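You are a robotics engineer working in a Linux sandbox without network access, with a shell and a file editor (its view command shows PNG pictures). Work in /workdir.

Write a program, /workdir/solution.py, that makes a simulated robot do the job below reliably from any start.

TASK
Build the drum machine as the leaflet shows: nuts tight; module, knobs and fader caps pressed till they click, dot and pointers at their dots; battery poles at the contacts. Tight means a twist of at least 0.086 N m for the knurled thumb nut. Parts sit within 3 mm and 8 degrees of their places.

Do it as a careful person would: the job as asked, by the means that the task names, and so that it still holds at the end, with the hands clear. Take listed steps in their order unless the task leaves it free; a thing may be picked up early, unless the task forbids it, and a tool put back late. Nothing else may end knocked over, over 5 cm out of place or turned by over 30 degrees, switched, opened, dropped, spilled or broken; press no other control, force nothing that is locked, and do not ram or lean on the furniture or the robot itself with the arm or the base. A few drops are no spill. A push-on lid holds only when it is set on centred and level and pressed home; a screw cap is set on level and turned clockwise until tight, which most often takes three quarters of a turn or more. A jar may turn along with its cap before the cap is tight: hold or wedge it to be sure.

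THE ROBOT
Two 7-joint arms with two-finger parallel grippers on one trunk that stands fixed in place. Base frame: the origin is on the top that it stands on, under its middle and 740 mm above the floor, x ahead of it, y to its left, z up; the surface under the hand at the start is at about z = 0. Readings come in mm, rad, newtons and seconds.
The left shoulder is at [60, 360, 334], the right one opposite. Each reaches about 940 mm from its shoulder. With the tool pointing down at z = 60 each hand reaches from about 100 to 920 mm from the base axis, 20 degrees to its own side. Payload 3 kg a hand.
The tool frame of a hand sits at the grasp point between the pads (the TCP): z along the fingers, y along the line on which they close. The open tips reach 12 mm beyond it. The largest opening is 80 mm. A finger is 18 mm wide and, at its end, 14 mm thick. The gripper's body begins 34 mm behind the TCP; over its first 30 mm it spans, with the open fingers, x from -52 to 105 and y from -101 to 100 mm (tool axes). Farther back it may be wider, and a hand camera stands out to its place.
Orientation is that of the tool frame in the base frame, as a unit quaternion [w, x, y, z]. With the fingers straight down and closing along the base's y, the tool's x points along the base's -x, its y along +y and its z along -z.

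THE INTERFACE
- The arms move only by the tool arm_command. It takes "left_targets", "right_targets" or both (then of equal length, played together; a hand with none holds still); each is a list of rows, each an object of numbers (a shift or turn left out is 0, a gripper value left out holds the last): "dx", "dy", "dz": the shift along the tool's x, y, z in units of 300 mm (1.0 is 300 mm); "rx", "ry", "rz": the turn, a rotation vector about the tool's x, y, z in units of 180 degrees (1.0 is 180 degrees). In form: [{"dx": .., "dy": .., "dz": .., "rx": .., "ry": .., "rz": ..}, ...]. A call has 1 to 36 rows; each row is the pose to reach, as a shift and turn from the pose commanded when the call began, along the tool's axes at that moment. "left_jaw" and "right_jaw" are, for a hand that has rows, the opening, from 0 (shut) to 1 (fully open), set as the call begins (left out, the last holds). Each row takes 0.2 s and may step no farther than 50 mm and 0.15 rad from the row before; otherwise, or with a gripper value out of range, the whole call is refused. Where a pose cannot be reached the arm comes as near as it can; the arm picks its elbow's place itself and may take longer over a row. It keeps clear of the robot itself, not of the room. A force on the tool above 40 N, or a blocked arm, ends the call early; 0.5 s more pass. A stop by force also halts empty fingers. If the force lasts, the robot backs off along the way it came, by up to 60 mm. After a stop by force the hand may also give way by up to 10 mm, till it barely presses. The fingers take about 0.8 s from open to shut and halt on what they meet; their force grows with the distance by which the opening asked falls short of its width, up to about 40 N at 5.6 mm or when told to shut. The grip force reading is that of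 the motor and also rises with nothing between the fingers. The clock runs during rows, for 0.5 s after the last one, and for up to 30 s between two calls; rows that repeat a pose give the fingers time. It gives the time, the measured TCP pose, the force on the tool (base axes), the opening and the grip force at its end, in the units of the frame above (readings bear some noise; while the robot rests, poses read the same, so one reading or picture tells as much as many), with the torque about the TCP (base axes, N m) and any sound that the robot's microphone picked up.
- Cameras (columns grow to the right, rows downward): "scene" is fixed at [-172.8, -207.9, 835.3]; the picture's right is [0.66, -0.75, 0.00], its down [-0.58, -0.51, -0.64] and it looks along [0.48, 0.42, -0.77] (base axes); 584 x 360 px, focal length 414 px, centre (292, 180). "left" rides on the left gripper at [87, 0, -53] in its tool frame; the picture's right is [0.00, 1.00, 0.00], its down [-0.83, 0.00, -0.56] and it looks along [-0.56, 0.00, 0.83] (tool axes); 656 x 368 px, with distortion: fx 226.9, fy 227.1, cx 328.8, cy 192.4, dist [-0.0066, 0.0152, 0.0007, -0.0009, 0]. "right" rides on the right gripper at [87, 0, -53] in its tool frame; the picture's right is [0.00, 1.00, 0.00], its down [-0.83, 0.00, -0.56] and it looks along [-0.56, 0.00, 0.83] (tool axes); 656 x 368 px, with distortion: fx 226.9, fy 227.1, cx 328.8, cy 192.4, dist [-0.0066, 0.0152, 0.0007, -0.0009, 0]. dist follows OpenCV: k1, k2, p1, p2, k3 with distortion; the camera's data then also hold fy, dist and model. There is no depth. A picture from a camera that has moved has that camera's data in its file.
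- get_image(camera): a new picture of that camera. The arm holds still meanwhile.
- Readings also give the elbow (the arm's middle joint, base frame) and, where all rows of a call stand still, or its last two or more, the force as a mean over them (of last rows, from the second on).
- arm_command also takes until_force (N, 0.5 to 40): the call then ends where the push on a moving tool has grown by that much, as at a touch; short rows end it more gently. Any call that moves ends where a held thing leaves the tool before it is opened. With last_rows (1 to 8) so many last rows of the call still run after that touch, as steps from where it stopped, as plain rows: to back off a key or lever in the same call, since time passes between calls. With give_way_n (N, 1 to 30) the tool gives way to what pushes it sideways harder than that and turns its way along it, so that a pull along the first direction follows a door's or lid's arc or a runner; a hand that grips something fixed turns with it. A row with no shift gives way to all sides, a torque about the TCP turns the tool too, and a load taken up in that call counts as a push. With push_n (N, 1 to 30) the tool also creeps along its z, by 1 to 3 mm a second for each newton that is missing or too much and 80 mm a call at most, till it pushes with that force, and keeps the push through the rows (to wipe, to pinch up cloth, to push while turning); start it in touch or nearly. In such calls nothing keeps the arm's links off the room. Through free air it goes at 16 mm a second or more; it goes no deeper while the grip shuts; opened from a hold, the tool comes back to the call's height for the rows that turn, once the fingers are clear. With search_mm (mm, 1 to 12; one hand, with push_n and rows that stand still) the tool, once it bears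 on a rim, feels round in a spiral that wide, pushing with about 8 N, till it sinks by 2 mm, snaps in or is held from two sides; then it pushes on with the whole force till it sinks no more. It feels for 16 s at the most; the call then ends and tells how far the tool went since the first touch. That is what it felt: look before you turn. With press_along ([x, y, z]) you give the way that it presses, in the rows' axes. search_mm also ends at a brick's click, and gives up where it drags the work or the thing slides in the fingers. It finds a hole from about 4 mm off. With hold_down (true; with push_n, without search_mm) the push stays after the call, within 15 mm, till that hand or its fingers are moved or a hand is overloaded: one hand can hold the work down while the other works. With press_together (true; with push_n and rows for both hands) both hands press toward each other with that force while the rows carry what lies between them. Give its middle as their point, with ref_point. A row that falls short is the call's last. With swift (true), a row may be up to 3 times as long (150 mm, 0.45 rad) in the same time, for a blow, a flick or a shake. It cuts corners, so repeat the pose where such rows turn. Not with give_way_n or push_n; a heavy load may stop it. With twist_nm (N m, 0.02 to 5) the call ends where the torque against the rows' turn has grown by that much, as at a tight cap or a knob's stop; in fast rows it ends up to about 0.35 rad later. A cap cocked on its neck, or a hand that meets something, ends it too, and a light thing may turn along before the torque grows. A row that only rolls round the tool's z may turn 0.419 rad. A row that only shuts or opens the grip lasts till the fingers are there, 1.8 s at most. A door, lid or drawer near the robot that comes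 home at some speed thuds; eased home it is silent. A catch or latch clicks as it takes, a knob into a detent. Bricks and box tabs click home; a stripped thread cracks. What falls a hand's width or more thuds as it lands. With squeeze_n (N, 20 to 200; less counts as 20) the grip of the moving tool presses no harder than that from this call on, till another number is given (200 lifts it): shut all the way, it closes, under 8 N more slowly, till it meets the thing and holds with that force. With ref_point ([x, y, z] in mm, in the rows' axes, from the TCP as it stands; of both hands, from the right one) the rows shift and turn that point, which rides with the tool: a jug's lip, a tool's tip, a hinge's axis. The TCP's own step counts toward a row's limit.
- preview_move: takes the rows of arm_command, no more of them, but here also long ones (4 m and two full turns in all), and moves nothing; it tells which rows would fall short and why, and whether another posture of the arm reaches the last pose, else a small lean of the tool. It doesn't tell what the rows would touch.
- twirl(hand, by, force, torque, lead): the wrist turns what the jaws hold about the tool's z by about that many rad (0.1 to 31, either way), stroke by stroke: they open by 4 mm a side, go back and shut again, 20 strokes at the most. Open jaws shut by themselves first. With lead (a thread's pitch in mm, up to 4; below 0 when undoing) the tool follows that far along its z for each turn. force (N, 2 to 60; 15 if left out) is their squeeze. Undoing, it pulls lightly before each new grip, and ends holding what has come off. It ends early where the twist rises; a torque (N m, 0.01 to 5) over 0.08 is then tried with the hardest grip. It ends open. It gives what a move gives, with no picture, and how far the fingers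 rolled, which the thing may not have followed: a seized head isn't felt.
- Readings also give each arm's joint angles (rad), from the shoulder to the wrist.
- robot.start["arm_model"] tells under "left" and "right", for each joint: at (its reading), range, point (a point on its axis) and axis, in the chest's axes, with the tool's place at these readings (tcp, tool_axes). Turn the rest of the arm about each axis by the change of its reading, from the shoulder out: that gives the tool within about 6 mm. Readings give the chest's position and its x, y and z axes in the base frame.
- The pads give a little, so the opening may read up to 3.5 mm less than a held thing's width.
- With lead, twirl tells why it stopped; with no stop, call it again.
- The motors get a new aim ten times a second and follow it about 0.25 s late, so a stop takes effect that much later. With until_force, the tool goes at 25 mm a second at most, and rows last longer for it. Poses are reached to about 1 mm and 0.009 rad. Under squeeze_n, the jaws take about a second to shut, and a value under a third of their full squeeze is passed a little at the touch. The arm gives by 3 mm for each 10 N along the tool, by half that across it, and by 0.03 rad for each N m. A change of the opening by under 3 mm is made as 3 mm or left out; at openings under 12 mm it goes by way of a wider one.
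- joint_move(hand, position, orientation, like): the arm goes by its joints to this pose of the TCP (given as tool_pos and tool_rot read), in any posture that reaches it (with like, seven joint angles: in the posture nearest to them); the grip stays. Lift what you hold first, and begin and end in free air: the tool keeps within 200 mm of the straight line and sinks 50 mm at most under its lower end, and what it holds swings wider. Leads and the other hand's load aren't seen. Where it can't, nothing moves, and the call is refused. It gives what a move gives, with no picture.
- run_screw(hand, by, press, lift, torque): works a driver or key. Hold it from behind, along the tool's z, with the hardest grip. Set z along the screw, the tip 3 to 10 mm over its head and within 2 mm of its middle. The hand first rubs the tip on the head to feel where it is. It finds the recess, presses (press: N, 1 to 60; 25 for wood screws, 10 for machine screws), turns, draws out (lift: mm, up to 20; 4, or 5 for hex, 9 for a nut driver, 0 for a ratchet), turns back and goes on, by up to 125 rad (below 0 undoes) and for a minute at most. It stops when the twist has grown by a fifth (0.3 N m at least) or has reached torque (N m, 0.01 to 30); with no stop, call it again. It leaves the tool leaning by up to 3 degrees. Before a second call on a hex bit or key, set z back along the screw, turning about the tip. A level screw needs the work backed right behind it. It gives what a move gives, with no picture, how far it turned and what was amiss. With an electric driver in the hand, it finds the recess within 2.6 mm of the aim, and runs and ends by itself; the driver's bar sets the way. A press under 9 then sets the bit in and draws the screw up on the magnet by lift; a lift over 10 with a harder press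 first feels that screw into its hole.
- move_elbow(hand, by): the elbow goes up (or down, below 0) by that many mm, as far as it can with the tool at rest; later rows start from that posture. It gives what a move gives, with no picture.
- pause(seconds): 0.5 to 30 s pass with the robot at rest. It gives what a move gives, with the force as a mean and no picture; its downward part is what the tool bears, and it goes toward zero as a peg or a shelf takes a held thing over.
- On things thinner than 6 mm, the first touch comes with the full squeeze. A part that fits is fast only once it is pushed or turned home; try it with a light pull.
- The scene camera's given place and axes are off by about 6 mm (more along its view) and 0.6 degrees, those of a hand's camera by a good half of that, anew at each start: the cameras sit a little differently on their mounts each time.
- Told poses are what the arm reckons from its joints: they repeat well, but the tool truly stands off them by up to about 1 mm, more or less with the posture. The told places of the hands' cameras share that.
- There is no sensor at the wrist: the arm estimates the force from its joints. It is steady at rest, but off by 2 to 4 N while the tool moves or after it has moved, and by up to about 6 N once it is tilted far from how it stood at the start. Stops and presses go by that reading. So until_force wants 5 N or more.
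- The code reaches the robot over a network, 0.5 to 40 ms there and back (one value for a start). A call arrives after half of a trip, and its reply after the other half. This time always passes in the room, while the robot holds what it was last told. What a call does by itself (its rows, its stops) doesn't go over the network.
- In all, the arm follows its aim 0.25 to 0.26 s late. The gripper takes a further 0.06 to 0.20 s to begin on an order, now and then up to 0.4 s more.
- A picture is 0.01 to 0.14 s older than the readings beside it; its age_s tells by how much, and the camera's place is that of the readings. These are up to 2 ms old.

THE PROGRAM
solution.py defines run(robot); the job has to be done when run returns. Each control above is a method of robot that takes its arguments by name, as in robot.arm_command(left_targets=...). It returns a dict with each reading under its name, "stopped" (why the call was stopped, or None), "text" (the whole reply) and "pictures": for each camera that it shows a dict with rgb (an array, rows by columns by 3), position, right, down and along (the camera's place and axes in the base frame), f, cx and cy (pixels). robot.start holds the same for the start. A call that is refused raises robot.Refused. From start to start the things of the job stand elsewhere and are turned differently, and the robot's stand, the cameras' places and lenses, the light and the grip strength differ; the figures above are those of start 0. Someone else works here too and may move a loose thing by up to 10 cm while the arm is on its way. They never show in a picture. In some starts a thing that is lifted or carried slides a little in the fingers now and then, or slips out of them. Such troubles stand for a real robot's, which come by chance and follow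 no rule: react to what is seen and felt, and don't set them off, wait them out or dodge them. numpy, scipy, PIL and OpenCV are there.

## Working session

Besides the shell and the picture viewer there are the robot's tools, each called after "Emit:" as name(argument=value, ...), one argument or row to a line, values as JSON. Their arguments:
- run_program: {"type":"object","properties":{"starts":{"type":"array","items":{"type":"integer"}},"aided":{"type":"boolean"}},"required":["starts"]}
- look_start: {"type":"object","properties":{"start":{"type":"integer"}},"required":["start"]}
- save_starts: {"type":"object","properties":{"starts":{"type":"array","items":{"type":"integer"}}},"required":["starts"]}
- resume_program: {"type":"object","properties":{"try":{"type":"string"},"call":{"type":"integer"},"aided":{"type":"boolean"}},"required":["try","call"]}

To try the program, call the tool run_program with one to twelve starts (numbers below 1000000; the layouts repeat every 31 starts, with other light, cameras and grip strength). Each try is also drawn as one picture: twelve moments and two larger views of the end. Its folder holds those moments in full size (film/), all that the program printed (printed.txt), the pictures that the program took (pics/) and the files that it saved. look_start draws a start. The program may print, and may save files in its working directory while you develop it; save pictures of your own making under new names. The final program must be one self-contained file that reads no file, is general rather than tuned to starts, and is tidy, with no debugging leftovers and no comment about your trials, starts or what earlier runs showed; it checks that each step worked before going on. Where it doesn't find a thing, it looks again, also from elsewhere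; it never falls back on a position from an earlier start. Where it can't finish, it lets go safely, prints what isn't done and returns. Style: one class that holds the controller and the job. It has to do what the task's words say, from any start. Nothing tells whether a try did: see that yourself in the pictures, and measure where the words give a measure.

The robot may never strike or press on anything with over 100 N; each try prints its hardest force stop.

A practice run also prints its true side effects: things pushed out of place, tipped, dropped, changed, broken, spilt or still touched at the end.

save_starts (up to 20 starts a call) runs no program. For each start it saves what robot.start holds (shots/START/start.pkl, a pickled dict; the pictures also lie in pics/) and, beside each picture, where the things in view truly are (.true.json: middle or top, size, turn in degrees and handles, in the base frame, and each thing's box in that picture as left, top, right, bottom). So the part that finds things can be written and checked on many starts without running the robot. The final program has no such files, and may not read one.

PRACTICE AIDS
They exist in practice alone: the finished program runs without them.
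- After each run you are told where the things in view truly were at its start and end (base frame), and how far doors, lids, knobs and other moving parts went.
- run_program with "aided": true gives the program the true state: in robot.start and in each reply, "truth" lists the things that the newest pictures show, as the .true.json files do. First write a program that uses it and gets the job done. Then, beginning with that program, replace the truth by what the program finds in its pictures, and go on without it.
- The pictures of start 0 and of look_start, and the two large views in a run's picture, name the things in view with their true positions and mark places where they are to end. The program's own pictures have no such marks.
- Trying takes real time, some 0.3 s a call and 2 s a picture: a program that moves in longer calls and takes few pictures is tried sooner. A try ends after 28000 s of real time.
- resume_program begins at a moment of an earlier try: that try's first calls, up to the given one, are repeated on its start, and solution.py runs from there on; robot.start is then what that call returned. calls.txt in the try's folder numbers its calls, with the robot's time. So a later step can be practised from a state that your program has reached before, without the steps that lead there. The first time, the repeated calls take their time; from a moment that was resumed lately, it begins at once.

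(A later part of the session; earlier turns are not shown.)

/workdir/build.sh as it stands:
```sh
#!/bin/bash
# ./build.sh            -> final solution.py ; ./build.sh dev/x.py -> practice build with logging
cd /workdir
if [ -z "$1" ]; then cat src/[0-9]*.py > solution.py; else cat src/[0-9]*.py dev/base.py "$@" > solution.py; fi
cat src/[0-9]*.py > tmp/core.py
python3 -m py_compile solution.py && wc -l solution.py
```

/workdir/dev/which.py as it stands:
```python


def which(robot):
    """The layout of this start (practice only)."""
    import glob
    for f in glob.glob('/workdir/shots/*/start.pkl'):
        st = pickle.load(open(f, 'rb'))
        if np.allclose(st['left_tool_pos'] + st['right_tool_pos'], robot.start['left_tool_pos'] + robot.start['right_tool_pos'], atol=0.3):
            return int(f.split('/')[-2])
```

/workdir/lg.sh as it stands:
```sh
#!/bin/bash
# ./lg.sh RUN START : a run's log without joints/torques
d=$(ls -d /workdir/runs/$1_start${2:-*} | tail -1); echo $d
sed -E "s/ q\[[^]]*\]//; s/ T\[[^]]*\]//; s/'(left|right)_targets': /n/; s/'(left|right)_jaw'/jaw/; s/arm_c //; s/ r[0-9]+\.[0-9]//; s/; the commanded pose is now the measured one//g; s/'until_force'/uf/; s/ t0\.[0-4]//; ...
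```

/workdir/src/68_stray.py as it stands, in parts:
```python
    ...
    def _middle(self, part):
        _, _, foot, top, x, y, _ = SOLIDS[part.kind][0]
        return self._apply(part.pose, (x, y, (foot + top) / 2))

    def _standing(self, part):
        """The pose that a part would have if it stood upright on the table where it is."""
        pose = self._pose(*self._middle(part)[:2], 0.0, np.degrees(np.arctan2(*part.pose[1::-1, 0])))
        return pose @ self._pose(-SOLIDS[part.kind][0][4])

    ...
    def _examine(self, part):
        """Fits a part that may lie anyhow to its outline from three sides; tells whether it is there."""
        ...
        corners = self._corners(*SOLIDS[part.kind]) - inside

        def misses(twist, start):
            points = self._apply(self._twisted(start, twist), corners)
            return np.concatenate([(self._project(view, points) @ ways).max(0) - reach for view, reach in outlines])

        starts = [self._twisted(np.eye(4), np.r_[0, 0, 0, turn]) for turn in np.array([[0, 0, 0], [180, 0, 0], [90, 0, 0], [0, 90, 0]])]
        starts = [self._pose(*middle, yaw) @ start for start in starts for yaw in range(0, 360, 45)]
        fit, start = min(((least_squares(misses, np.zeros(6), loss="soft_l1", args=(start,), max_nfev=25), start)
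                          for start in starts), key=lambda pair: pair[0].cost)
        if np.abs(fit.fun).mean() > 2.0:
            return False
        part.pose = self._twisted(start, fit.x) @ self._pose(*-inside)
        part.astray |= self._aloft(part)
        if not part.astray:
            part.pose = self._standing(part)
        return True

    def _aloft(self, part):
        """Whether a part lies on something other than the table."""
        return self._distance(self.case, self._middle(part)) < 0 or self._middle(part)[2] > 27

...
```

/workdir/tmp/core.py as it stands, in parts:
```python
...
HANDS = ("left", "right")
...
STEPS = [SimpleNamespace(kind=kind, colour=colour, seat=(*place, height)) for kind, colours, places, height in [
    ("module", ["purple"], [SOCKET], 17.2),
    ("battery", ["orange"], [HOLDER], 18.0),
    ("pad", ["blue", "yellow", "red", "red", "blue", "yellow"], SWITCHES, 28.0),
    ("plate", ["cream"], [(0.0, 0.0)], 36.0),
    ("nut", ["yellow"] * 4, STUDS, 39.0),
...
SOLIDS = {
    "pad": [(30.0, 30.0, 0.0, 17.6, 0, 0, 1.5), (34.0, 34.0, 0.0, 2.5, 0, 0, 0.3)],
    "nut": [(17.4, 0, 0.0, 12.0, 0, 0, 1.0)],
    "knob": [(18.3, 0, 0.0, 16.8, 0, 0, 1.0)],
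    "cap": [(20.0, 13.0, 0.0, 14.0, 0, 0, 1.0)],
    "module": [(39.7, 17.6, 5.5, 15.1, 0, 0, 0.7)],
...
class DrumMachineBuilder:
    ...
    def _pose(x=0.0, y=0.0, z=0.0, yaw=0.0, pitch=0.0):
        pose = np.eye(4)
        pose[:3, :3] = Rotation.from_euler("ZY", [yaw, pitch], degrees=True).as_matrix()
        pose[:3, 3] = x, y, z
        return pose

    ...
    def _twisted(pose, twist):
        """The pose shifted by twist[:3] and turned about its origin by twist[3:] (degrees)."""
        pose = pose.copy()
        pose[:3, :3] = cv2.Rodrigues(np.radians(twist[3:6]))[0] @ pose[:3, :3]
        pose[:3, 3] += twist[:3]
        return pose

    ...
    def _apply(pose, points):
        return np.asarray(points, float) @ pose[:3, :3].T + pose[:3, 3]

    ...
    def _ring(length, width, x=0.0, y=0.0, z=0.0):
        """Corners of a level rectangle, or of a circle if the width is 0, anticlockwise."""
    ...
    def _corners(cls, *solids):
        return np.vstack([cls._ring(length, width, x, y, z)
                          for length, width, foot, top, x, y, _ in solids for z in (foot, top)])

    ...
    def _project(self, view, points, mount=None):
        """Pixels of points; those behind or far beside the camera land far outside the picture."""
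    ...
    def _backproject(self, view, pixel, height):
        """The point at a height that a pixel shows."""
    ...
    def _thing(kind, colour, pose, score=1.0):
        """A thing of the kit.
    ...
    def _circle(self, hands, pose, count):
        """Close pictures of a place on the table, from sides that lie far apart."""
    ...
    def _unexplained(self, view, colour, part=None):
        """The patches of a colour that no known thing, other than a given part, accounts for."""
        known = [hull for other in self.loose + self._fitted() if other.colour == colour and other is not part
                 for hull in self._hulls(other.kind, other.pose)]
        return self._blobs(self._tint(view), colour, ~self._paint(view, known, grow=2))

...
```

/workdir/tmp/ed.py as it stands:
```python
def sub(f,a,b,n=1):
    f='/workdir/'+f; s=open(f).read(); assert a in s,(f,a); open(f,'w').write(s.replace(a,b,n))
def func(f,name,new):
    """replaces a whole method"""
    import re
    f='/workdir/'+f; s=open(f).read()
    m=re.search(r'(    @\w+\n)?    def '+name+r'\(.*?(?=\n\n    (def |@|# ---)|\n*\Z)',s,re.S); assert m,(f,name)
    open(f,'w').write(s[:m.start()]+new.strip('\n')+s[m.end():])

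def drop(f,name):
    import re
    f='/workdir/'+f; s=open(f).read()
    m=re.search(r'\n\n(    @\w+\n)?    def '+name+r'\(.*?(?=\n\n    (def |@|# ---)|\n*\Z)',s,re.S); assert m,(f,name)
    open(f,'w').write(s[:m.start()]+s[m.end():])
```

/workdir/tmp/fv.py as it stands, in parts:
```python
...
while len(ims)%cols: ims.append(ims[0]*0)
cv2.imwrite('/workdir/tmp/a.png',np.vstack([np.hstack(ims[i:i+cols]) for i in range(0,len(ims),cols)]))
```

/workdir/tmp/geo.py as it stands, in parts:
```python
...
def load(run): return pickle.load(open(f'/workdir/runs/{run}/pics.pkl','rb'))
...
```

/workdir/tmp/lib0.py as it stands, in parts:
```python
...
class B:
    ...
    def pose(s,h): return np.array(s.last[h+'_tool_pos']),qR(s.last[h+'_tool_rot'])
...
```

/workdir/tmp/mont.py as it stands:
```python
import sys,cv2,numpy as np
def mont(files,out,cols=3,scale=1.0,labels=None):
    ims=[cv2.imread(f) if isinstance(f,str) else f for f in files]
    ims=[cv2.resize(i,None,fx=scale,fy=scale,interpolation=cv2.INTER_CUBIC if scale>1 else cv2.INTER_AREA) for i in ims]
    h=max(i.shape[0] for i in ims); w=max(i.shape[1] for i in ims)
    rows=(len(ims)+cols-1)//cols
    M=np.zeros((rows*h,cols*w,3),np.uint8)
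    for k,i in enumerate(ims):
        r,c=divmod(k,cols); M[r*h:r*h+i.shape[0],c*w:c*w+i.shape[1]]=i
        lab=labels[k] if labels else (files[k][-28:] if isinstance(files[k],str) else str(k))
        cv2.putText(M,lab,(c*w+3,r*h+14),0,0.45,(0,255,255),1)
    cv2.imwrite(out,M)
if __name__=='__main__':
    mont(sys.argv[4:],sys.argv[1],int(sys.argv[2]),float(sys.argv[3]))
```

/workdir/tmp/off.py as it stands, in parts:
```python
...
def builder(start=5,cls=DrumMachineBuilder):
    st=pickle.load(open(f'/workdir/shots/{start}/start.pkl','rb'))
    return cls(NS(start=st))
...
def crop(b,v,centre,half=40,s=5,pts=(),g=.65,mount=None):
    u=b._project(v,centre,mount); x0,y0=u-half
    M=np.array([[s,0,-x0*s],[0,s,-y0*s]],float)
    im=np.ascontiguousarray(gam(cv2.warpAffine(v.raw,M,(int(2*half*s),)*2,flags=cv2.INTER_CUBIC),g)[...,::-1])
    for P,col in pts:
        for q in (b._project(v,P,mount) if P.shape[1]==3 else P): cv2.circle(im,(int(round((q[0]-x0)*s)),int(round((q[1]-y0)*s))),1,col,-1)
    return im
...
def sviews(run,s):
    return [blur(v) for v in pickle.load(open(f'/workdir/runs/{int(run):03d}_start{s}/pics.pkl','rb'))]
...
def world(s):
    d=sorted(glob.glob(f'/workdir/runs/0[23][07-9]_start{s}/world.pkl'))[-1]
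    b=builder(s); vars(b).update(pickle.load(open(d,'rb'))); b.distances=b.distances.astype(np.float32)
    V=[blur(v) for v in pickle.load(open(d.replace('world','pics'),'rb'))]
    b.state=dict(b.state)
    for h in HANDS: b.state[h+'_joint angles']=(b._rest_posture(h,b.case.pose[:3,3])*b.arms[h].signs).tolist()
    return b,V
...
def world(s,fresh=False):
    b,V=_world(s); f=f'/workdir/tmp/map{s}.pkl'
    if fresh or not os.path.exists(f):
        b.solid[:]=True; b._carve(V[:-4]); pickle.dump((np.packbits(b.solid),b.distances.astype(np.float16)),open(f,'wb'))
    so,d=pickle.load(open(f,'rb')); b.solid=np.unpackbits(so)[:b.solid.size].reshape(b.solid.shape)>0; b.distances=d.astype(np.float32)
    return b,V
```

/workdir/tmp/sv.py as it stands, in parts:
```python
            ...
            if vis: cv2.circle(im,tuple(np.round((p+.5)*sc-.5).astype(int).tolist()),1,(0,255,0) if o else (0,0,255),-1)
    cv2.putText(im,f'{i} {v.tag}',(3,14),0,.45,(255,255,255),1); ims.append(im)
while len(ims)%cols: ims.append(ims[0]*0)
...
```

Emit:
run_program(
  starts=[14,3,5,1],
  aided=true,
)

```text
start 14: the program ran to its end; ended at 145 s after 90 calls; force stops 0; side effects: none; picture: runs/034_start14/film.png
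truly, at the start (base frame, mm): drum machine case middle [316.0, 106.0, 26.0], turned -90.0 degrees; square battery middle [468.0, 41.0, 9.0], turned 26.0 degrees; red drum pad middle [489.0, 173.0, 9.0], turned -105.0 degrees; blue drum pad middle [468.0, -28.0, 9.0], turned 24.0 degrees; yellow drum pad middle [235.0, -116.0, 9.0], turned -80.0 degrees; blue drum pad middle [317.0, -92.0, 9.0], turned 36.0 degrees; face plate middle [360.0, 488.0, 9.0], turned 67.0 degrees; sound module middle [482.0, 282.0, 8.0], turned -9.0 degrees; knurled thumb nut middle [440.0, 193.0, 6.0], turned 79.0 degrees; knurled thumb nut middle [250.0, -199.0, 6.0], turned -172.0 degrees; knurled thumb nut middle [512.0, -291.0, 6.0], turned -83.0 degrees; knurled thumb nut middle [559.0, -233.0, 6.0], turned 180.0 degrees; black pointer knob middle [370.0, -88.0, 9.0], turned -144.0 degrees; teal pointer knob middle [333.0, -150.0, 9.0], turned -24.0 degrees; black pointer knob middle [412.0, -137.0, 9.0], turned -69.0 degrees; teal pointer knob middle [351.0, -219.0, 9.0], turned -139.0 degrees
truly, at the end (base frame, mm): drum machine case middle [316.0, 106.0, 26.0], turned -90.0 degrees; square battery middle [468.0, 41.0, 9.0], turned 26.0 degrees; red drum pad middle [489.0, 173.0, 9.0], turned -105.0 degrees; blue drum pad middle [468.0, -28.0, 9.0], turned 24.0 degrees; yellow drum pad middle [235.0, -116.0, 9.0], turned -80.0 degrees; blue drum pad middle [317.0, -92.0, 9.0], turned 36.0 degrees; knurled thumb nut middle [440.0, 193.0, 6.0], turned 79.0 degrees; knurled thumb nut middle [512.0, -291.0, 6.0], turned -83.0 degrees; knurled thumb nut middle [559.0, -233.0, 6.0], turned 180.0 degrees; black pointer knob middle [370.0, -88.0, 9.0], turned -144.0 degrees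; teal pointer knob middle [333.0, -150.0, 9.0], turned -24.0 degrees; black pointer knob middle [412.0, -137.0, 9.0], turned -69.0 degrees; teal pointer knob middle [351.0, -219.0, 9.0], turned -139.0 degrees; fader cap middle [419.0, -67.0, 7.0], turned -170.0 degrees; fader cap middle [590.0, -187.0, 7.0], turned 165.0 degrees; drum machine leaflet middle [629.0, 85.0, 133.0], turned -90.0 degrees

start 3: the program ran to its end; ended at 132 s after 80 calls; force stops 0; side effects: none; picture: runs/034_start3/film.png
truly, at the start (base frame, mm): drum machine case middle [317.0, 93.0, 26.0], turned -90.0 degrees; square battery middle [462.0, 131.0, 9.0], turned 164.0 degrees; red drum pad middle [169.0, -135.0, 9.0], turned -28.0 degrees; blue drum pad middle [155.0, -27.0, 9.0], turned -72.0 degrees; yellow drum pad middle [160.0, -234.0, 9.0], turned -104.0 degrees; blue drum pad middle [236.0, -68.0, 9.0], turned -81.0 degrees; yellow drum pad middle [373.0, -200.0, 9.0], turned -69.0 degrees; red drum pad middle [483.0, -172.0, 9.0], turned -142.0 degrees; face plate middle [352.0, 349.0, 9.0], turned -88.0 degrees; sound module middle [538.0, 371.0, 8.0], turned -19.0 degrees; knurled thumb nut middle [298.0, -210.0, 6.0], turned -11.0 degrees; knurled thumb nut middle [215.0, -201.0, 6.0], turned -104.0 degrees; knurled thumb nut middle [340.0, -107.0, 6.0], turned -28.0 degrees; knurled thumb nut middle [106.0, -128.0, 6.0], turned -45.0 degrees; black pointer knob middle [448.0, 44.0, 9.0], turned -145.0 degrees; teal pointer knob middle [482.0, -112.0, 9.0], turned -87.0 degrees
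truly, at the end (base frame, mm): drum machine case middle [317.0, 93.0, 26.0], turned -90.0 degrees; red drum pad middle [169.0, -135.0, 9.0], turned -28.0 degrees; blue drum pad middle [155.0, -27.0, 9.0], turned -72.0 degrees; yellow drum pad middle [160.0, -234.0, 9.0], turned -104.0 degrees; blue drum pad middle [236.0, -68.0, 9.0], turned -81.0 degrees; yellow drum pad middle [373.0, -200.0, 9.0], turned -69.0 degrees; red drum pad middle [483.0, -172.0, 9.0], turned -142.0 degrees; face plate middle [352.0, 349.0, 9.0], turned -88.0 degrees; knurled thumb nut middle [298.0, -210.0, 6.0], turned -11.0 degrees; knurled thumb nut middle [215.0, -201.0, 6.0], turned -104.0 degrees; knurled thumb nut middle [340.0, -107.0, 6.0], turned -28.0 degrees; knurled thumb nut middle [106.0, -128.0, 6.0], turned -45.0 degrees; black pointer knob middle [448.0, 44.0, 9.0], turned -145.0 degrees; teal pointer knob middle [482.0, -112.0, 9.0], turned -87.0 degrees; black pointer knob middle [282.0, -141.0, 9.0], turned -124.0 degrees; teal pointer knob middle [415.0, -272.0, 9.0], turned -93.0 degrees

start 5: the program ran to its end; ended at 137 s after 80 calls; force stops 0; side effects: none; picture: runs/034_start5/film.png
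truly, at the start (base frame, mm): drum machine case middle [310.0, 31.0, 26.0], turned -90.0 degrees; square battery middle [477.0, 198.0, 9.0], turned 57.0 degrees; red drum pad middle [259.0, -200.0, 9.0], turned -8.0 degrees; blue drum pad middle [153.0, -231.0, 9.0], turned 45.0 degrees; yellow drum pad middle [148.0, -18.0, 9.0], turned 89.0 degrees; blue drum pad middle [235.0, -140.0, 9.0], turned 112.0 degrees; yellow drum pad middle [344.0, -243.0, 9.0], turned -2.0 degrees; red drum pad middle [527.0, -225.0, 9.0], turned 11.0 degrees; face plate middle [275.0, 324.0, 9.0], turned -35.0 degrees; sound module middle [539.0, 363.0, 8.0], turned -86.0 degrees; knurled thumb nut middle [315.0, -161.0, 6.0], turned 88.0 degrees; knurled thumb nut middle [536.0, -362.0, 6.0], turned 61.0 degrees; knurled thumb nut middle [281.0, -261.0, 6.0], turned 92.0 degrees; knurled thumb nut middle [375.0, -163.0, 6.0], turned 127.0 degrees; black pointer knob middle [481.0, 4.0, 9.0], turned 19.0 degrees; teal pointer knob middle [451.0, -274.0, 9.0], turned 102.0 degrees
truly, at the end (base frame, mm): drum machine case middle [310.0, 31.0, 26.0], turned -90.0 degrees; red drum pad middle [259.0, -200.0, 9.0], turned -8.0 degrees; blue drum pad middle [153.0, -231.0, 9.0], turned 45.0 degrees; yellow drum pad middle [148.0, -18.0, 9.0], turned 89.0 degrees; blue drum pad middle [235.0, -140.0, 9.0], turned 112.0 degrees; yellow drum pad middle [344.0, -243.0, 9.0], turned -2.0 degrees; red drum pad middle [527.0, -225.0, 9.0], turned 11.0 degrees; face plate middle [275.0, 324.0, 9.0], turned -35.0 degrees; sound module middle [539.0, 363.0, 8.0], turned -86.0 degrees; knurled thumb nut middle [315.0, -161.0, 6.0], turned 88.0 degrees; knurled thumb nut middle [536.0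, -362.0, 6.0], turned 61.0 degrees; knurled thumb nut middle [281.0, -261.0, 6.0], turned 92.0 degrees; knurled thumb nut middle [375.0, -163.0, 6.0], turned 127.0 degrees; teal pointer knob middle [451.0, -274.0, 9.0], turned 102.0 degrees; black pointer knob middle [461.0, -60.0, 9.0], turned -101.0 degrees; teal pointer knob middle [485.0, -330.0, 9.0], turned -20.0 degrees

start 1: the program ran to its end; ended at 135 s after 78 calls; force stops 0; side effects: none; picture: runs/034_start1/film.png
truly, at the start (base frame, mm): drum machine case middle [320.0, 85.0, 26.0], turned -90.0 degrees; square battery middle [468.0, 160.0, 9.0], turned 79.0 degrees; red drum pad middle [150.0, -36.0, 9.0], turned 155.0 degrees; blue drum pad middle [229.0, -85.0, 9.0], turned 13.0 degrees; yellow drum pad middle [518.0, -175.0, 9.0], turned 88.0 degrees; blue drum pad middle [479.0, -87.0, 9.0], turned 129.0 degrees; yellow drum pad middle [599.0, -253.0, 9.0], turned 142.0 degrees; red drum pad middle [213.0, -248.0, 9.0], turned 97.0 degrees; face plate middle [278.0, 417.0, 9.0], turned 122.0 degrees; knurled thumb nut middle [459.0, 62.0, 6.0], turned 128.0 degrees; knurled thumb nut middle [178.0, 74.0, 6.0], turned 30.0 degrees; knurled thumb nut middle [113.0, -218.0, 6.0], turned 116.0 degrees; knurled thumb nut middle [253.0, -150.0, 6.0], turned 23.0 degrees; black pointer knob middle [318.0, -93.0, 9.0], turned -45.0 degrees; teal pointer knob middle [324.0, -174.0, 9.0], turned -113.0 degrees; black pointer knob middle [408.0, -101.0, 9.0], turned 92.0 degrees
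truly, at the end (base frame, mm): drum machine case middle [320.0, 85.0, 26.0], turned -90.0 degrees; red drum pad middle [150.0, -36.0, 9.0], turned 155.0 degrees; blue drum pad middle [229.0, -85.0, 9.0], turned 13.0 degrees; yellow drum pad middle [599.0, -253.0, 9.0], turned 142.0 degrees; red drum pad middle [213.0, -248.0, 9.0], turned 97.0 degrees; face plate middle [278.0, 417.0, 9.0], turned 122.0 degrees; sound module middle [449.0, 499.0, 8.0], turned -176.0 degrees; knurled thumb nut middle [178.0, 74.0, 6.0], turned 30.0 degrees; knurled thumb nut middle [113.0, -218.0, 6.0], turned 116.0 degrees; knurled thumb nut middle [253.0, -150.0, 6.0], turned 23.0 degrees; black pointer knob middle [318.0, -93.0, 9.0], turned -45.0 degrees; teal pointer knob middle [324.0, -174.0, 9.0], turned -113.0 degrees; teal pointer knob middle [382.0, -252.0, 9.0], turned -92.0 degrees; fader cap middle [380.0, -65.0, 7.0], turned -107.0 degrees; teal block middle [385.0, -343.0, 45.0], turned -87.0 degrees; brown block middle [460.0, -343.0, 55.0], turned -90.0 degrees
```

```bash
cd /workdir && ./lg.sh 034 14 | sed -n '57,200p' | cut -c1-190
```

```text
 TRUTH drum machine case [316.0, 106.0, 26.0] -90.0 0 [0.0, 52.0]
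LOOSE 19 [('plate', 'cream', 1.0), ('knob', 'black', 3.5), ('knob', 'black', 2.6)]
STEP 0 ('module', 'purple') 83.8
 #50 joint l {} -> [483. 283.2 114.8] y-179.9 F[1.1, -0.3, -1.1] w80.0 g0.0 t90 
 #51 l {n1} -> [483.3 283.2 114.7] y180.0 F[0.7, -0.2, -1.5] w80.0 g0.1 t90 
 #52 pic 16 left examine module
 #53 joint l {} -> [482.8 283.2 114.9] y-0.1 F[0.4, 0.4, -0.3] w80.0 g0.1 t95 
 #54 l {n1} -> [482.8 283.2 114.9] y-0.1 F[0.6, 0.7, -0.4] w80.0 g0.1 t96 
 #55 pic 17 left examine module
 #56 joint l {} -> [482.9 282.9 115.4] y-90.2 F[-0.2, -0.5, -0.7] w80.0 g0.0 t99 
 #57 l {n1} -> [482.9 282.9 115.3] y-90.1 F[-0.1, -0.8, -0.5] w80.0 g0.1 t100 
 #58 pic 18 left examine module
EXAMINED True module [482.96 282.96 10.46] up [-0.01 0. -1. ] astray True cpu 1.1
 TRUTH sound module [482.0, 282.0, 8.0] -9.0 0 [0.0, 15.0]
Traceback (most recent call last):
 File "solution.py", line 2239, in main
 self.guard('right', self._right, part)
 ~~~~~~~~~~^^^^^^^^^^^^^^^^^^^^^^^^^^^^
 File "solution.py", line 2118, in guard
 return f(*a)
 File "solution.py", line 1727, in _right
 pick = self._cheapest(self._stray_picks(part))
 ~~~~~~~~~~~~~~~~~^^^^^^
 File "solution.py", line 1712, in _stray_picks
 pick = self._dip(hand, pose, max(0.0, pose[2, 3] - 30), opening, [part] + [self.case] * aloft,
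 ~~~~~~~~~~~~^~~~~~~
TypeError: can't multiply sequence by non-int of type 'numpy.bool'

STEP 0 ('battery', 'orange') 99.6
 #59 joint l {} -> [478.5 271.5 123.1] y-93.0 F[-0.2, 0.1, -0.1] w80.0 g0.1 t102 
 #60 joint l {} -> [472.2 44.7 114.3] y-135.2 F[-0.1, 0.8, -0.9] w80.0 g0.1 t103 
 #61 l {n1} -> [472.4 45.2 114.8] y-135.0 F[0.1, 0.1, -0.9] w80.0 g0.0 t104 
 #62 pic 19 left examine battery
 #63 joint l {} -> [473. 46. 114.7] y45.2 F[-0.4, -0.2, -0.4] w80.0 g0.1 t108 
 #64 l {n1} -> [473. 45.9 114.7] y45.0 F[-0.5, -0.3, -0.5] w80.0 g0.2 t109 
 #65 pic 20 left examine battery
 #66 joint l {} -> [472.9 45.9 114.9] y-44.9 F[-0.6, -0.8, -1.3] w80.0 g0.1 t112 
 #67 l {n1} -> [473. 46. 115.] y-44.8 F[-0.5, -0.6, -1.6] w80.0 g0.0 t113 
 #68 pic 21 left examine battery
EXAMINED False battery [472.81 45.62 8.55] up [0. 0. 1.] astray True cpu 1.1
 TRUTH square battery [468.0, 41.0, 9.0] 26.0 0 [0.0, 17.0]
 HOVER left [470.44 44.56 0. ] y24.0 grip 0 0 cost 0.1
 #69 joint l {} -> [470.5 44.5 97.2] y23.8 F[0.7, 0.1, -0.5] w80.0 g0.1 t116 
 #70 l {n1} -> [470.5 44.6 97.2] y23.7 F[0.4, 0.2, -0.7] w80.0 g0.1 t117 
 #71 pic 22 left hover battery
 fit 2 3 [469. 41.8 0. ] y25.3 d [-0.43 0.24 0. 0. 0. 1.26] 137 0.85
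MEASURED True
 TRUTH square battery [468.0, 41.0, 9.0] 26.0 0 [0.0, 17.0]
STEP 1 ('battery', 'orange') 116.7
 #72 joint l {} -> [471.5 42.7 114.9] y-0.0 F[0.5, -0.4, 0.2] w80.0 g0.1 t119 
 #73 l {n1} -> [471.6 42.7 114.9] y0.1 F[0.4, -0.3, 0.4] w80.0 g0.0 t120 
 #74 pic 23 left examine battery
 #75 joint l {} -> [471.4 42.4 115. ] y180.0 F[-1.2, 0.6, 0.1] w80.0 g0.0 t125 
 #76 l {n1} -> [471.4 42.3 115. ] y180.0 F[-1.1, 0.8, 0.3] w80.0 g0.1 t126 
 #77 pic 24 left examine battery
 #78 joint l {} -> [471.7 42.9 114.7] y-89.9 F[-0.6, 0.8, 0.7] w80.0 g0.0 t128 
 #79 l {n1} -> [471.7 43.1 114.7] y-90.0 F[-0.5, 0.8, 0.7] w80.0 g0.1 t129 
 #80 pic 25 left examine battery
EXAMINED True battery [470.87 42.77 5.98] up [0.42 0.04 -0.91] astray True cpu 1.1
 TRUTH square battery [468.0, 41.0, 9.0] 26.0 0 [0.0, 17.0]
Traceback (most recent call last):
 File "solution.py", line 2239, in main
 self.guard('right', self._right, part)
 ~~~~~~~~~~^^^^^^^^^^^^^^^^^^^^^^^^^^^^
 File "solution.py", line 2118, in guard
 return f(*a)
 File "solution.py", line 1727, in _right
 pick = self._cheapest(self._stray_picks(part))
 ~~~~~~~~~~~~~~~~~^^^^^^
 File "solution.py", line 1712, in _stray_picks
 pick = self._dip(hand, pose, max(0.0, pose[2, 3] - 30), opening, [part] + [self.case] * aloft,
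 ~~~~~~~~~~~~^~~~~~~
TypeError: can't multiply sequence by non-int of type 'numpy.bool'

STEP 0 ('cap', 'orange') 129.2
 #81 joint r {} -> [305.3 -774.8 685.6] y-54.6 t6.7 F[0.3, 0.4, 1.0] w80.0 g0.1 t132 
 #82 joint l {} -> [418.4 -66.2 115.2] y-90.0 F[-0.4, -0.2, 0.6] w80.0 g0.0 t133 
 #83 l {n1} -> [418.4 -66.2 115.2] y-90.0 F[-0.6, -0.2, 0.5] w80.0 g0.2 t134 
 #84 pic 26 left examine cap
 #85 joint l {} -> [418.5 -66.6 115. ] y135.0 F[-0.1, 0.0, -0.9] w80.0 g0.1 t137 
 #86 l {n1} -> [418.5 -66.6 115. ] y135.0 F[-0.3, 0.1, -0.8] w80.0 g0.1 t138 
 #87 pic 27 left examine cap
 #88 joint l {} -> [418.7 -66.4 114.7] y0.2 F[0.3, 0.3, 0.5] w80.0 g0.0 t144 
 #89 l {n1} -> [418.7 -66.4 114.7] y0.2 F[0.5, 0.3, 0.3] w80.0 g0.1 t145 
 #90 pic 28 left examine cap
EXAMINED True cap [420.45 -66.63 7.81] up [-0.02 0. -1. ] astray True cpu 1.1
Traceback (most recent call last):
 File "solution.py", line 2239, in main
 self.guard('right', self._right, part)
 ~~~~~~~~~~^^^^^^^^^^^^^^^^^^^^^^^^^^^^
 File "solution.py", line 2118, in guard
 return f(*a)
 File "solution.py", line 1727, in _right
 pick = self._cheapest(self._stray_picks(part))
 ~~~~~~~~~~~~~~~~~^^^^^^
 File "solution.py", line 1712, in _stray_picks
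 pick = self._dip(hand, pose, max(0.0, pose[2, 3] - 30), opening, [part] + [self.case] * aloft,
 ~~~~~~~~~~~~^~~~~~~
TypeError: can't multiply sequence by non-int of type 'numpy.bool'

real time 159 cpu 15 calls 90
```

```bash
cd /workdir && sed -i 's/\[part\] + \[self.case\] \* aloft/[part, self.case] if aloft else [part]/' src/68_stray.py && cat > tmp/t46.py <<'EOF'
from off import *
import sys
run,s=int(sys.argv[1]),int(sys.argv[2])
b=builder(s); vars(b).update(pickle.load(open(f'/workdir/runs/{run:03d}_start{s}/world.pkl','rb')))
V=sviews(run,s); ims=[]
for i in map(int,sys.argv[3:]):
    v=V[i]; kind=v.tag.split()[-1]
    c=b._apply(v.tool,(0,0,0)); 
    ts=[t for t in v.truth if kind in t['name']]
    c=np.array(min(ts,key=lambda t:np.hypot(*(np.array(t['centre'][:2])-c[:2])))['centre']) if ts else c*[1,1,0]+[0,0,8]
    im=crop(b,v,c,half=45,s=3,g=.8); cv2.putText(im,f'{i} {v.tag}',(3,14),0,.45,(255,255,255)); ims.append(im)
n=min(5,len(ims)); ims+= [np.zeros_like(ims[0])]*(-len(ims)%n)
cv2.imwrite('/workdir/tmp/a.png',np.vstack([np.hstack(ims[i:i+n]) for i in range(0,len(ims),n)]))
EOF
cd tmp && python3 t46.py 34 14 16 17 18 19 20 21 22 26 27 28
```

```text
(no output)
```

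View /workdir/tmp/a.png

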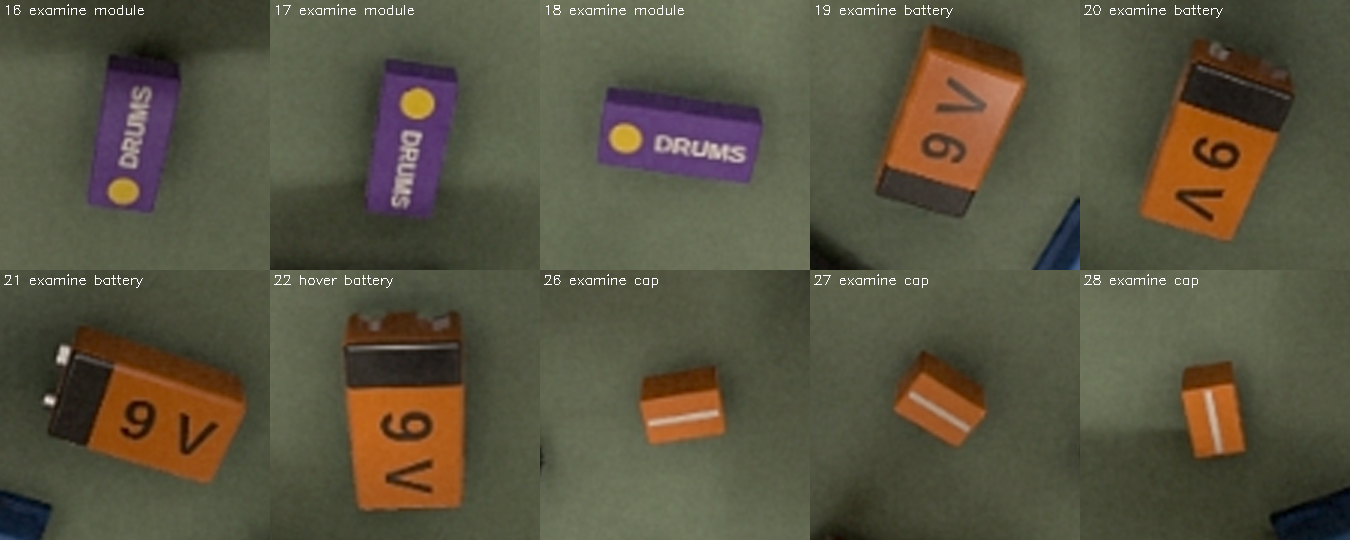

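```bash
cd /workdir && python3 - <<'EOF'
import sys; sys.path.insert(0,'/workdir/tmp')
from ed import *
sub('src/68_stray.py','''            return np.concatenate([(self._project(view, points) @ ways).max(0) - reach for view, reach in outlines])
''','''            beyond = np.concatenate([(self._project(view, points) @ ways).max(0) - reach for view, reach in outlines])
            return np.where(beyond > 0, np.arctan(beyond), beyond)      # marks and shadows cut into the outline
''')
sub('src/68_stray.py','''least_squares(misses, np.zeros(6), loss="soft_l1", args=(start,), max_nfev=25)''','''least_squares(misses, np.zeros(6), loss="soft_l1", args=(start,), max_nfev=30)''')
sub('src/68_stray.py','np.abs(fit.fun).mean() > 2.0','np.abs(fit.fun).mean() > 1.2')
EOF
./build.sh >/dev/null; cat > tmp/t47.py <<'EOF'
from off import *
import sys,time,core
run=int(sys.argv[1])
ls=core.least_squares; rec=[]
def spy(*a,**k):
    r=ls(*a,**k); rec.append(r); return r
core.least_squares=spy
for s in map(int,sys.argv[2:]):
    b=builder(s); vars(b).update(pickle.load(open(f'/workdir/runs/{run:03d}_start{s}/world.pkl','rb')))
    V=sviews(run,s); ex=[v for v in V if v.tag.startswith('examine')]
    for i in range(0,len(ex)-2,3):
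        vs=ex[i:i+3]; kind=vs[0].tag.split()[1]
        c=vs[0].tool[:2,3]
        b.loose=[b._thing(k,col,p) for k,col,p in vs[0].loose]; b.case.pose=vs[0].case; b.done=STEPS[:vs[0].done]
        ps=[p for p in b.loose if p.kind==kind]
        if not ps: continue
        part=min(ps,key=lambda p:np.linalg.norm(p.pose[:2,3]-c)); b._circle=lambda *a:vs; rec.clear(); part.astray=True
        r=b._examine(part)
        ts=[t for v in vs for t in v.truth if kind in t['name']]; t=min(ts,key=lambda t:np.hypot(*(np.array(t['centre'][:2])-c)),default=None)
        f=min(rec,key=lambda r:r.cost) if rec else None
        print(s,vs[0].index,kind,r,b._middle(part),'up',part.pose[2,:3],'miss',f and round(np.abs(f.fun).mean(),2),'| truth',t and (t['centre'],t['yaw'],t['tilt'],t['foot_top_z']))
EOF
cd tmp && python3 t47.py 34 14 3 5 1
```

```text
14 16 module True [483.1  282.98  10.36] up [0. 0. 1.] miss 0.44 | truth ([482.0, 282.0, 8.0], -9.0, 0, [0.0, 15.0])
14 19 battery True [469.38  42.48   9.63] up [0.09 0.02 1.  ] miss 0.79 | truth ([468.0, 41.0, 9.0], 26.0, 0, [0.0, 17.0])
14 23 battery True [470.21  42.5   10.14] up [-0.17  0.04 -0.98] miss 0.79 | truth ([468.0, 41.0, 9.0], 26.0, 0, [0.0, 17.0])
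14 26 cap True [420.55 -66.65   7.66] up [ 0.1  -0.05 -0.99] miss 0.44 | truth None
3 16 module True [537.82 370.46  10.64] up [-0.01  0.01  1.  ] miss 0.39 | truth ([538.0, 371.0, 8.0], -19.0, 0, [0.0, 15.0])
3 19 battery True [461.52 131.95   8.83] up [-0.03  0.02 -1.  ] miss 0.81 | truth ([462.0, 131.0, 9.0], 164.0, 0, [0.0, 17.0])
3 22 cap True [ 388.62 -130.19    7.43] up [-0.01 -0.05 -1.  ] miss 0.37 | truth None
5 16 pad True [ 526.54 -224.21    8.95] up [-0.35  0.05  0.93] miss 0.69 | truth ([527.0, -225.0, 9.0], 11.0, 0, [0.0, 18.0])
5 19 nut True [ 375.37 -161.78    7.47] up [0.02 0.02 1.  ] miss 0.34 | truth ([375.0, -163.0, 6.0], 127.0, 0, [0.0, 12.0])
5 22 knob True [ 451.69 -273.4     9.07] up [-0.03  0.02  1.  ] miss 0.37 | truth ([451.0, -274.0, 9.0], 102.0, 0, [0.0, 17.0])
1 16 pad True [149.5  -36.82   5.46] up [-0.26  0.05 -0.96] miss 0.84 | truth ([150.0, -36.0, 9.0], 155.0, 0, [0.0, 18.0])
1 19 nut True [459.13  61.35   7.57] up [0.02 0.01 1.  ] miss 0.36 | truth ([459.0, 62.0, 6.0], 128.0, 0, [0.0, 12.0])
1 22 knob True [ 381.83 -252.01    8.6 ] up [-0.04 -0.05  1.  ] miss 0.33 | truth ([324.0, -174.0, 9.0], -113.0, 0, [0.0, 17.0])
```

```bash
cd /workdir/tmp && cat > t48.py <<'EOF'
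from off import *
import sys
run=int(sys.argv[1]); ims=[]
for a in sys.argv[2:]:
    s,i0=map(int,a.split(':'))
    b=builder(s); vars(b).update(pickle.load(open(f'/workdir/runs/{run:03d}_start{s}/world.pkl','rb')))
    V=sviews(run,s); vs=V[i0:i0+3]; kind=vs[0].tag.split()[1]; c=vs[0].tool[:2,3]
    b.loose=[b._thing(k,col,p) for k,col,p in vs[0].loose]; b.case.pose=vs[0].case; b.done=STEPS[:vs[0].done]
    ps=[p for p in b.loose if p.kind==kind]
    part=min(ps,key=lambda p:np.linalg.norm(p.pose[:2,3]-c)); b._circle=lambda *a:vs; part.astray=True
    r=b._examine(part)
    for v in vs:
        pts=[(b._apply(part.pose,b._corners(*SOLIDS[kind])),(0,255,0))]+[(bl.hull,(255,255,255)) for bl in b._unexplained(v,part.colour,part)]
        im=crop(b,v,b._middle(part),half=45,s=2.5,g=.8,pts=pts); cv2.putText(im,f'{s}:{v.index} {r}',(3,14),0,.45,(255,255,255)); ims.append(im)
n=min(6,len(ims)); ims+= [np.zeros_like(ims[0])]*(-len(ims)%n)
cv2.imwrite('/workdir/tmp/a.png',np.vstack([np.hstack(ims[i:i+n]) for i in range(0,len(ims),n)]))
EOF
python3 t48.py 34 5:16 1:16 14:23 1:19
```

```text
(no output)
```

View /workdir/tmp/a.png

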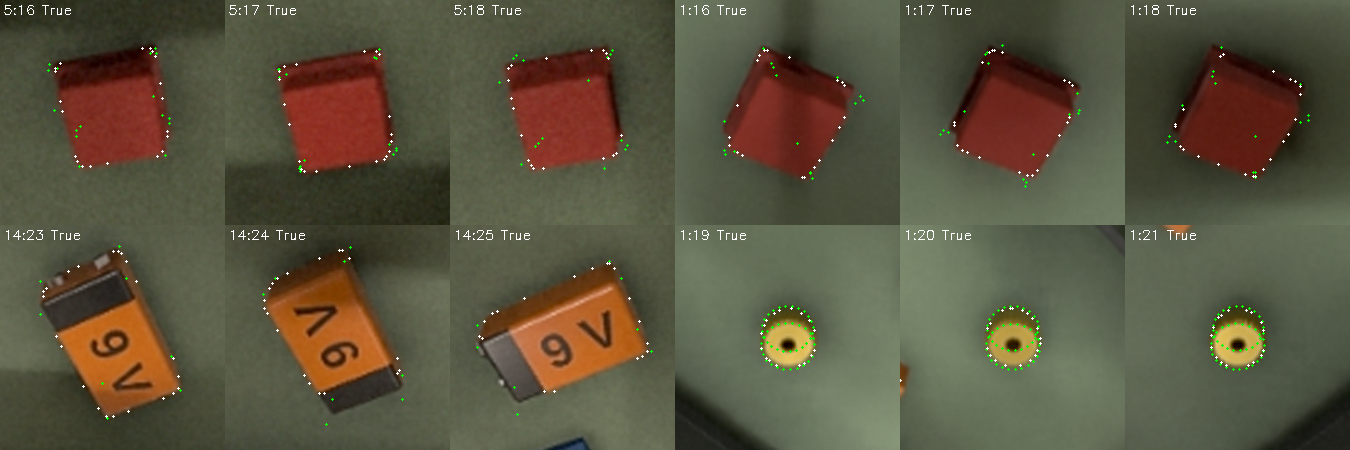

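```bash
cd /workdir && python3 - <<'EOF'
import sys; sys.path.insert(0,'/workdir/tmp')
from ed import *
func('src/68_stray.py','_examine','''
    def _examine(self, part):
        """Fits a part that may lie anyhow to its outline from three sides; tells whether it is there."""
        middle = self._middle(part)
        ways = self._ring(2, 0)[:, :2].T
        outlines = []
        for view in self._circle(HANDS, self._pose(*middle[:2]), 3):
            blobs = [blob for blob in self._unexplained(view, part.colour, part)
                     if np.linalg.norm(self._backproject(view, blob.middle, middle[2]) - middle) < 30]
            if blobs:
                outlines.append((view, (max(blobs, key=lambda blob: blob.area).hull @ ways).max(0) + 1.0))
        if len(outlines) < 2:
            return False
        inside = self._apply(np.linalg.inv(part.pose), middle)
        corners = self._corners(*SOLIDS[part.kind]) - inside
        firm = 0.1 if self._aloft(part) else 1.0

        def misses(twist, start):
            """Marks and shadows only cut into an outline, and on the table a part lies on a face."""
            points = self._apply(self._twisted(start, twist), corners)
            beyond = np.concatenate([(self._project(view, points) @ ways).max(0) - reach for view, reach in outlines])
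            lift = points[:, 2].min() - np.clip(points[:, 2].min(), 0, SOLIDS[part.kind][0][2] if firm == 1 else 60)
            return np.r_[np.where(beyond > 0, np.log1p(np.abs(beyond)), beyond), np.tile([*firm * twist[3:5] / 4, lift], 3)]

        turns = np.array([[0, 0, 0], [180, 0, 0], [90, 0, 0], [0, 90, 0]])
        starts = [self._pose(*middle, yaw) @ self._twisted(np.eye(4), np.r_[0, 0, 0, turn])
                  for turn in turns for yaw in range(0, 360, 45)]
        fit, start = min(((least_squares(misses, np.zeros(6), loss="soft_l1", args=(start,), max_nfev=30), start)
                          for start in starts), key=lambda pair: pair[0].cost)
        if np.abs(fit.fun).mean() > 1.3:
            return False
        part.pose = self._twisted(start, fit.x) @ self._pose(*-inside)
        part.astray |= self._aloft(part)
        if not part.astray:
            part.pose = self._standing(part)
        return True
''')
EOF
./build.sh >/dev/null; cd tmp; python3 t47.py 34 14 3 5 1
```

```text
14 16 module True [482.94 283.04  10.75] up [ 0.01 -0.   -1.  ] miss 0.42 | truth ([482.0, 282.0, 8.0], -9.0, 0, [0.0, 15.0])
14 19 battery True [470.31  42.62   8.49] up [0.   0.01 1.  ] miss 0.95 | truth ([468.0, 41.0, 9.0], 26.0, 0, [0.0, 17.0])
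14 23 battery True [470.31  42.56   8.75] up [ 0.01  0.   -1.  ] miss 0.75 | truth ([468.0, 41.0, 9.0], 26.0, 0, [0.0, 17.0])
14 26 cap True [420.47 -66.63   7.85] up [-0.04  1.    0.02] miss 0.45 | truth None
3 16 module True [537.71 370.5   11.  ] up [-0.01 -0.01  1.  ] miss 0.36 | truth ([538.0, 371.0, 8.0], -19.0, 0, [0.0, 15.0])
3 19 battery True [460.67 131.72   8.8 ] up [-0.01  0.01  1.  ] miss 0.82 | truth ([462.0, 131.0, 9.0], 164.0, 0, [0.0, 17.0])
3 22 cap True [ 388.65 -130.17    7.5 ] up [0.02 1.   0.02] miss 0.37 | truth None
5 16 pad True [ 527.51 -224.4     8.44] up [-0. -0.  1.] miss 0.57 | truth ([527.0, -225.0, 9.0], 11.0, 0, [0.0, 18.0])
5 19 nut True [ 375.36 -161.78    7.37] up [ 0.03 -0.01  1.  ] miss 0.53 | truth ([375.0, -163.0, 6.0], 127.0, 0, [0.0, 12.0])
5 22 knob True [ 451.72 -273.33    9.23] up [0.05 0.01 1.  ] miss 0.64 | truth ([451.0, -274.0, 9.0], 102.0, 0, [0.0, 17.0])
1 16 pad True [149.66 -36.69   8.1 ] up [0. 0. 1.] miss 0.73 | truth ([150.0, -36.0, 9.0], 155.0, 0, [0.0, 18.0])
1 19 nut True [459.07  61.33   7.45] up [ 0.02 -0.02 -1.  ] miss 0.38 | truth ([459.0, 62.0, 6.0], 128.0, 0, [0.0, 12.0])
1 22 knob True [ 381.76 -251.95    8.71] up [-0.01  0.03  1.  ] miss 0.54 | truth ([324.0, -174.0, 9.0], -113.0, 0, [0.0, 17.0])
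```

```bash
cd /workdir && ./build.sh dev/xlib.py dev/which.py dev/full.py dev/e19.py
```

```text
2255 solution.py
```

Emit:
run_program(
  starts=[14,5],
  aided=true,
)

```text
start 14: the program ran to its end; ended at 588 s after 365 calls; force stops 0; side effects: none; picture: runs/035_start14/film.png
truly, at the start (base frame, mm): drum machine case middle [316.0, 106.0, 26.0], turned -90.0 degrees; square battery middle [468.0, 41.0, 9.0], turned 26.0 degrees; red drum pad middle [489.0, 173.0, 9.0], turned -105.0 degrees; blue drum pad middle [468.0, -28.0, 9.0], turned 24.0 degrees; yellow drum pad middle [235.0, -116.0, 9.0], turned -80.0 degrees; blue drum pad middle [317.0, -92.0, 9.0], turned 36.0 degrees; face plate middle [360.0, 488.0, 9.0], turned 67.0 degrees; sound module middle [482.0, 282.0, 8.0], turned -9.0 degrees; knurled thumb nut middle [440.0, 193.0, 6.0], turned 79.0 degrees; knurled thumb nut middle [250.0, -199.0, 6.0], turned -172.0 degrees; knurled thumb nut middle [512.0, -291.0, 6.0], turned -83.0 degrees; knurled thumb nut middle [559.0, -233.0, 6.0], turned 180.0 degrees; black pointer knob middle [370.0, -88.0, 9.0], turned -144.0 degrees; teal pointer knob middle [333.0, -150.0, 9.0], turned -24.0 degrees; black pointer knob middle [412.0, -137.0, 9.0], turned -69.0 degrees; teal pointer knob middle [351.0, -219.0, 9.0], turned -139.0 degrees
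truly, at the end (base frame, mm): drum machine case middle [316.0, 106.0, 26.0], turned -90.0 degrees; square battery middle [440.0, -215.0, 13.0], turned -20.0 degrees; red drum pad middle [489.0, 173.0, 9.0], turned -105.0 degrees; blue drum pad middle [468.0, -28.0, 9.0], turned 24.0 degrees; yellow drum pad middle [235.0, -116.0, 9.0], turned -80.0 degrees; blue drum pad middle [317.0, -92.0, 9.0], turned 36.0 degrees; sound module middle [460.0, 280.0, 8.0], turned -8.0 degrees; knurled thumb nut middle [440.0, 193.0, 6.0], turned 79.0 degrees; knurled thumb nut middle [250.0, -199.0, 6.0], turned -172.0 degrees; knurled thumb nut middle [512.0, -291.0, 6.0], turned -83.0 degrees; knurled thumb nut middle [559.0, -233.0, 6.0], turned 180.0 degrees; black pointer knob middle [370.0, -88.0, 9.0], turned -144.0 degrees; teal pointer knob middle [333.0, -150.0, 9.0], turned -24.0 degrees; black pointer knob middle [412.0, -137.0, 9.0], turned -69.0 degrees; teal pointer knob middle [351.0, -219.0, 9.0], turned -139.0 degrees; fader cap middle [482.0, -98.0, 7.0], turned 142.0 degrees

start 5: the program ran to its end; ended at 666 s after 375 calls; force stops 0; side effects: none; picture: runs/035_start5/film.png
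truly, at the start (base frame, mm): drum machine case middle [310.0, 31.0, 26.0], turned -90.0 degrees; square battery middle [477.0, 198.0, 9.0], turned 57.0 degrees; red drum pad middle [259.0, -200.0, 9.0], turned -8.0 degrees; blue drum pad middle [153.0, -231.0, 9.0], turned 45.0 degrees; yellow drum pad middle [148.0, -18.0, 9.0], turned 89.0 degrees; blue drum pad middle [235.0, -140.0, 9.0], turned 112.0 degrees; yellow drum pad middle [344.0, -243.0, 9.0], turned -2.0 degrees; red drum pad middle [527.0, -225.0, 9.0], turned 11.0 degrees; face plate middle [275.0, 324.0, 9.0], turned -35.0 degrees; sound module middle [539.0, 363.0, 8.0], turned -86.0 degrees; knurled thumb nut middle [315.0, -161.0, 6.0], turned 88.0 degrees; knurled thumb nut middle [536.0, -362.0, 6.0], turned 61.0 degrees; knurled thumb nut middle [281.0, -261.0, 6.0], turned 92.0 degrees; knurled thumb nut middle [375.0, -163.0, 6.0], turned 127.0 degrees; black pointer knob middle [481.0, 4.0, 9.0], turned 19.0 degrees; teal pointer knob middle [451.0, -274.0, 9.0], turned 102.0 degrees
truly, at the end (base frame, mm): drum machine case middle [310.0, 31.0, 26.0], turned -90.0 degrees; red drum pad middle [259.0, -200.0, 9.0], turned -8.0 degrees; blue drum pad middle [153.0, -231.0, 9.0], turned 45.0 degrees; yellow drum pad middle [148.0, -18.0, 9.0], turned 89.0 degrees; blue drum pad middle [235.0, -140.0, 9.0], turned 112.0 degrees; yellow drum pad middle [344.0, -243.0, 9.0], turned -2.0 degrees; red drum pad middle [343.0, -316.0, 9.0], turned -127.0 degrees; face plate middle [275.0, 324.0, 9.0], turned -35.0 degrees; knurled thumb nut middle [315.0, -161.0, 6.0], turned 88.0 degrees; knurled thumb nut middle [536.0, -362.0, 6.0], turned 61.0 degrees; knurled thumb nut middle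 [281.0, -261.0, 6.0], turned 92.0 degrees; teal pointer knob middle [421.0, -323.0, 9.0], turned -80.0 degrees; teal pointer knob middle [485.0, -330.0, 9.0], turned -20.0 degrees; brown block middle [460.0, -393.0, 55.0], turned -90.0 degrees; teal block middle [385.0, -393.0, 45.0], turned -87.0 degrees; yellow block middle [310.0, -393.0, 25.0], turned -95.0 degrees
```

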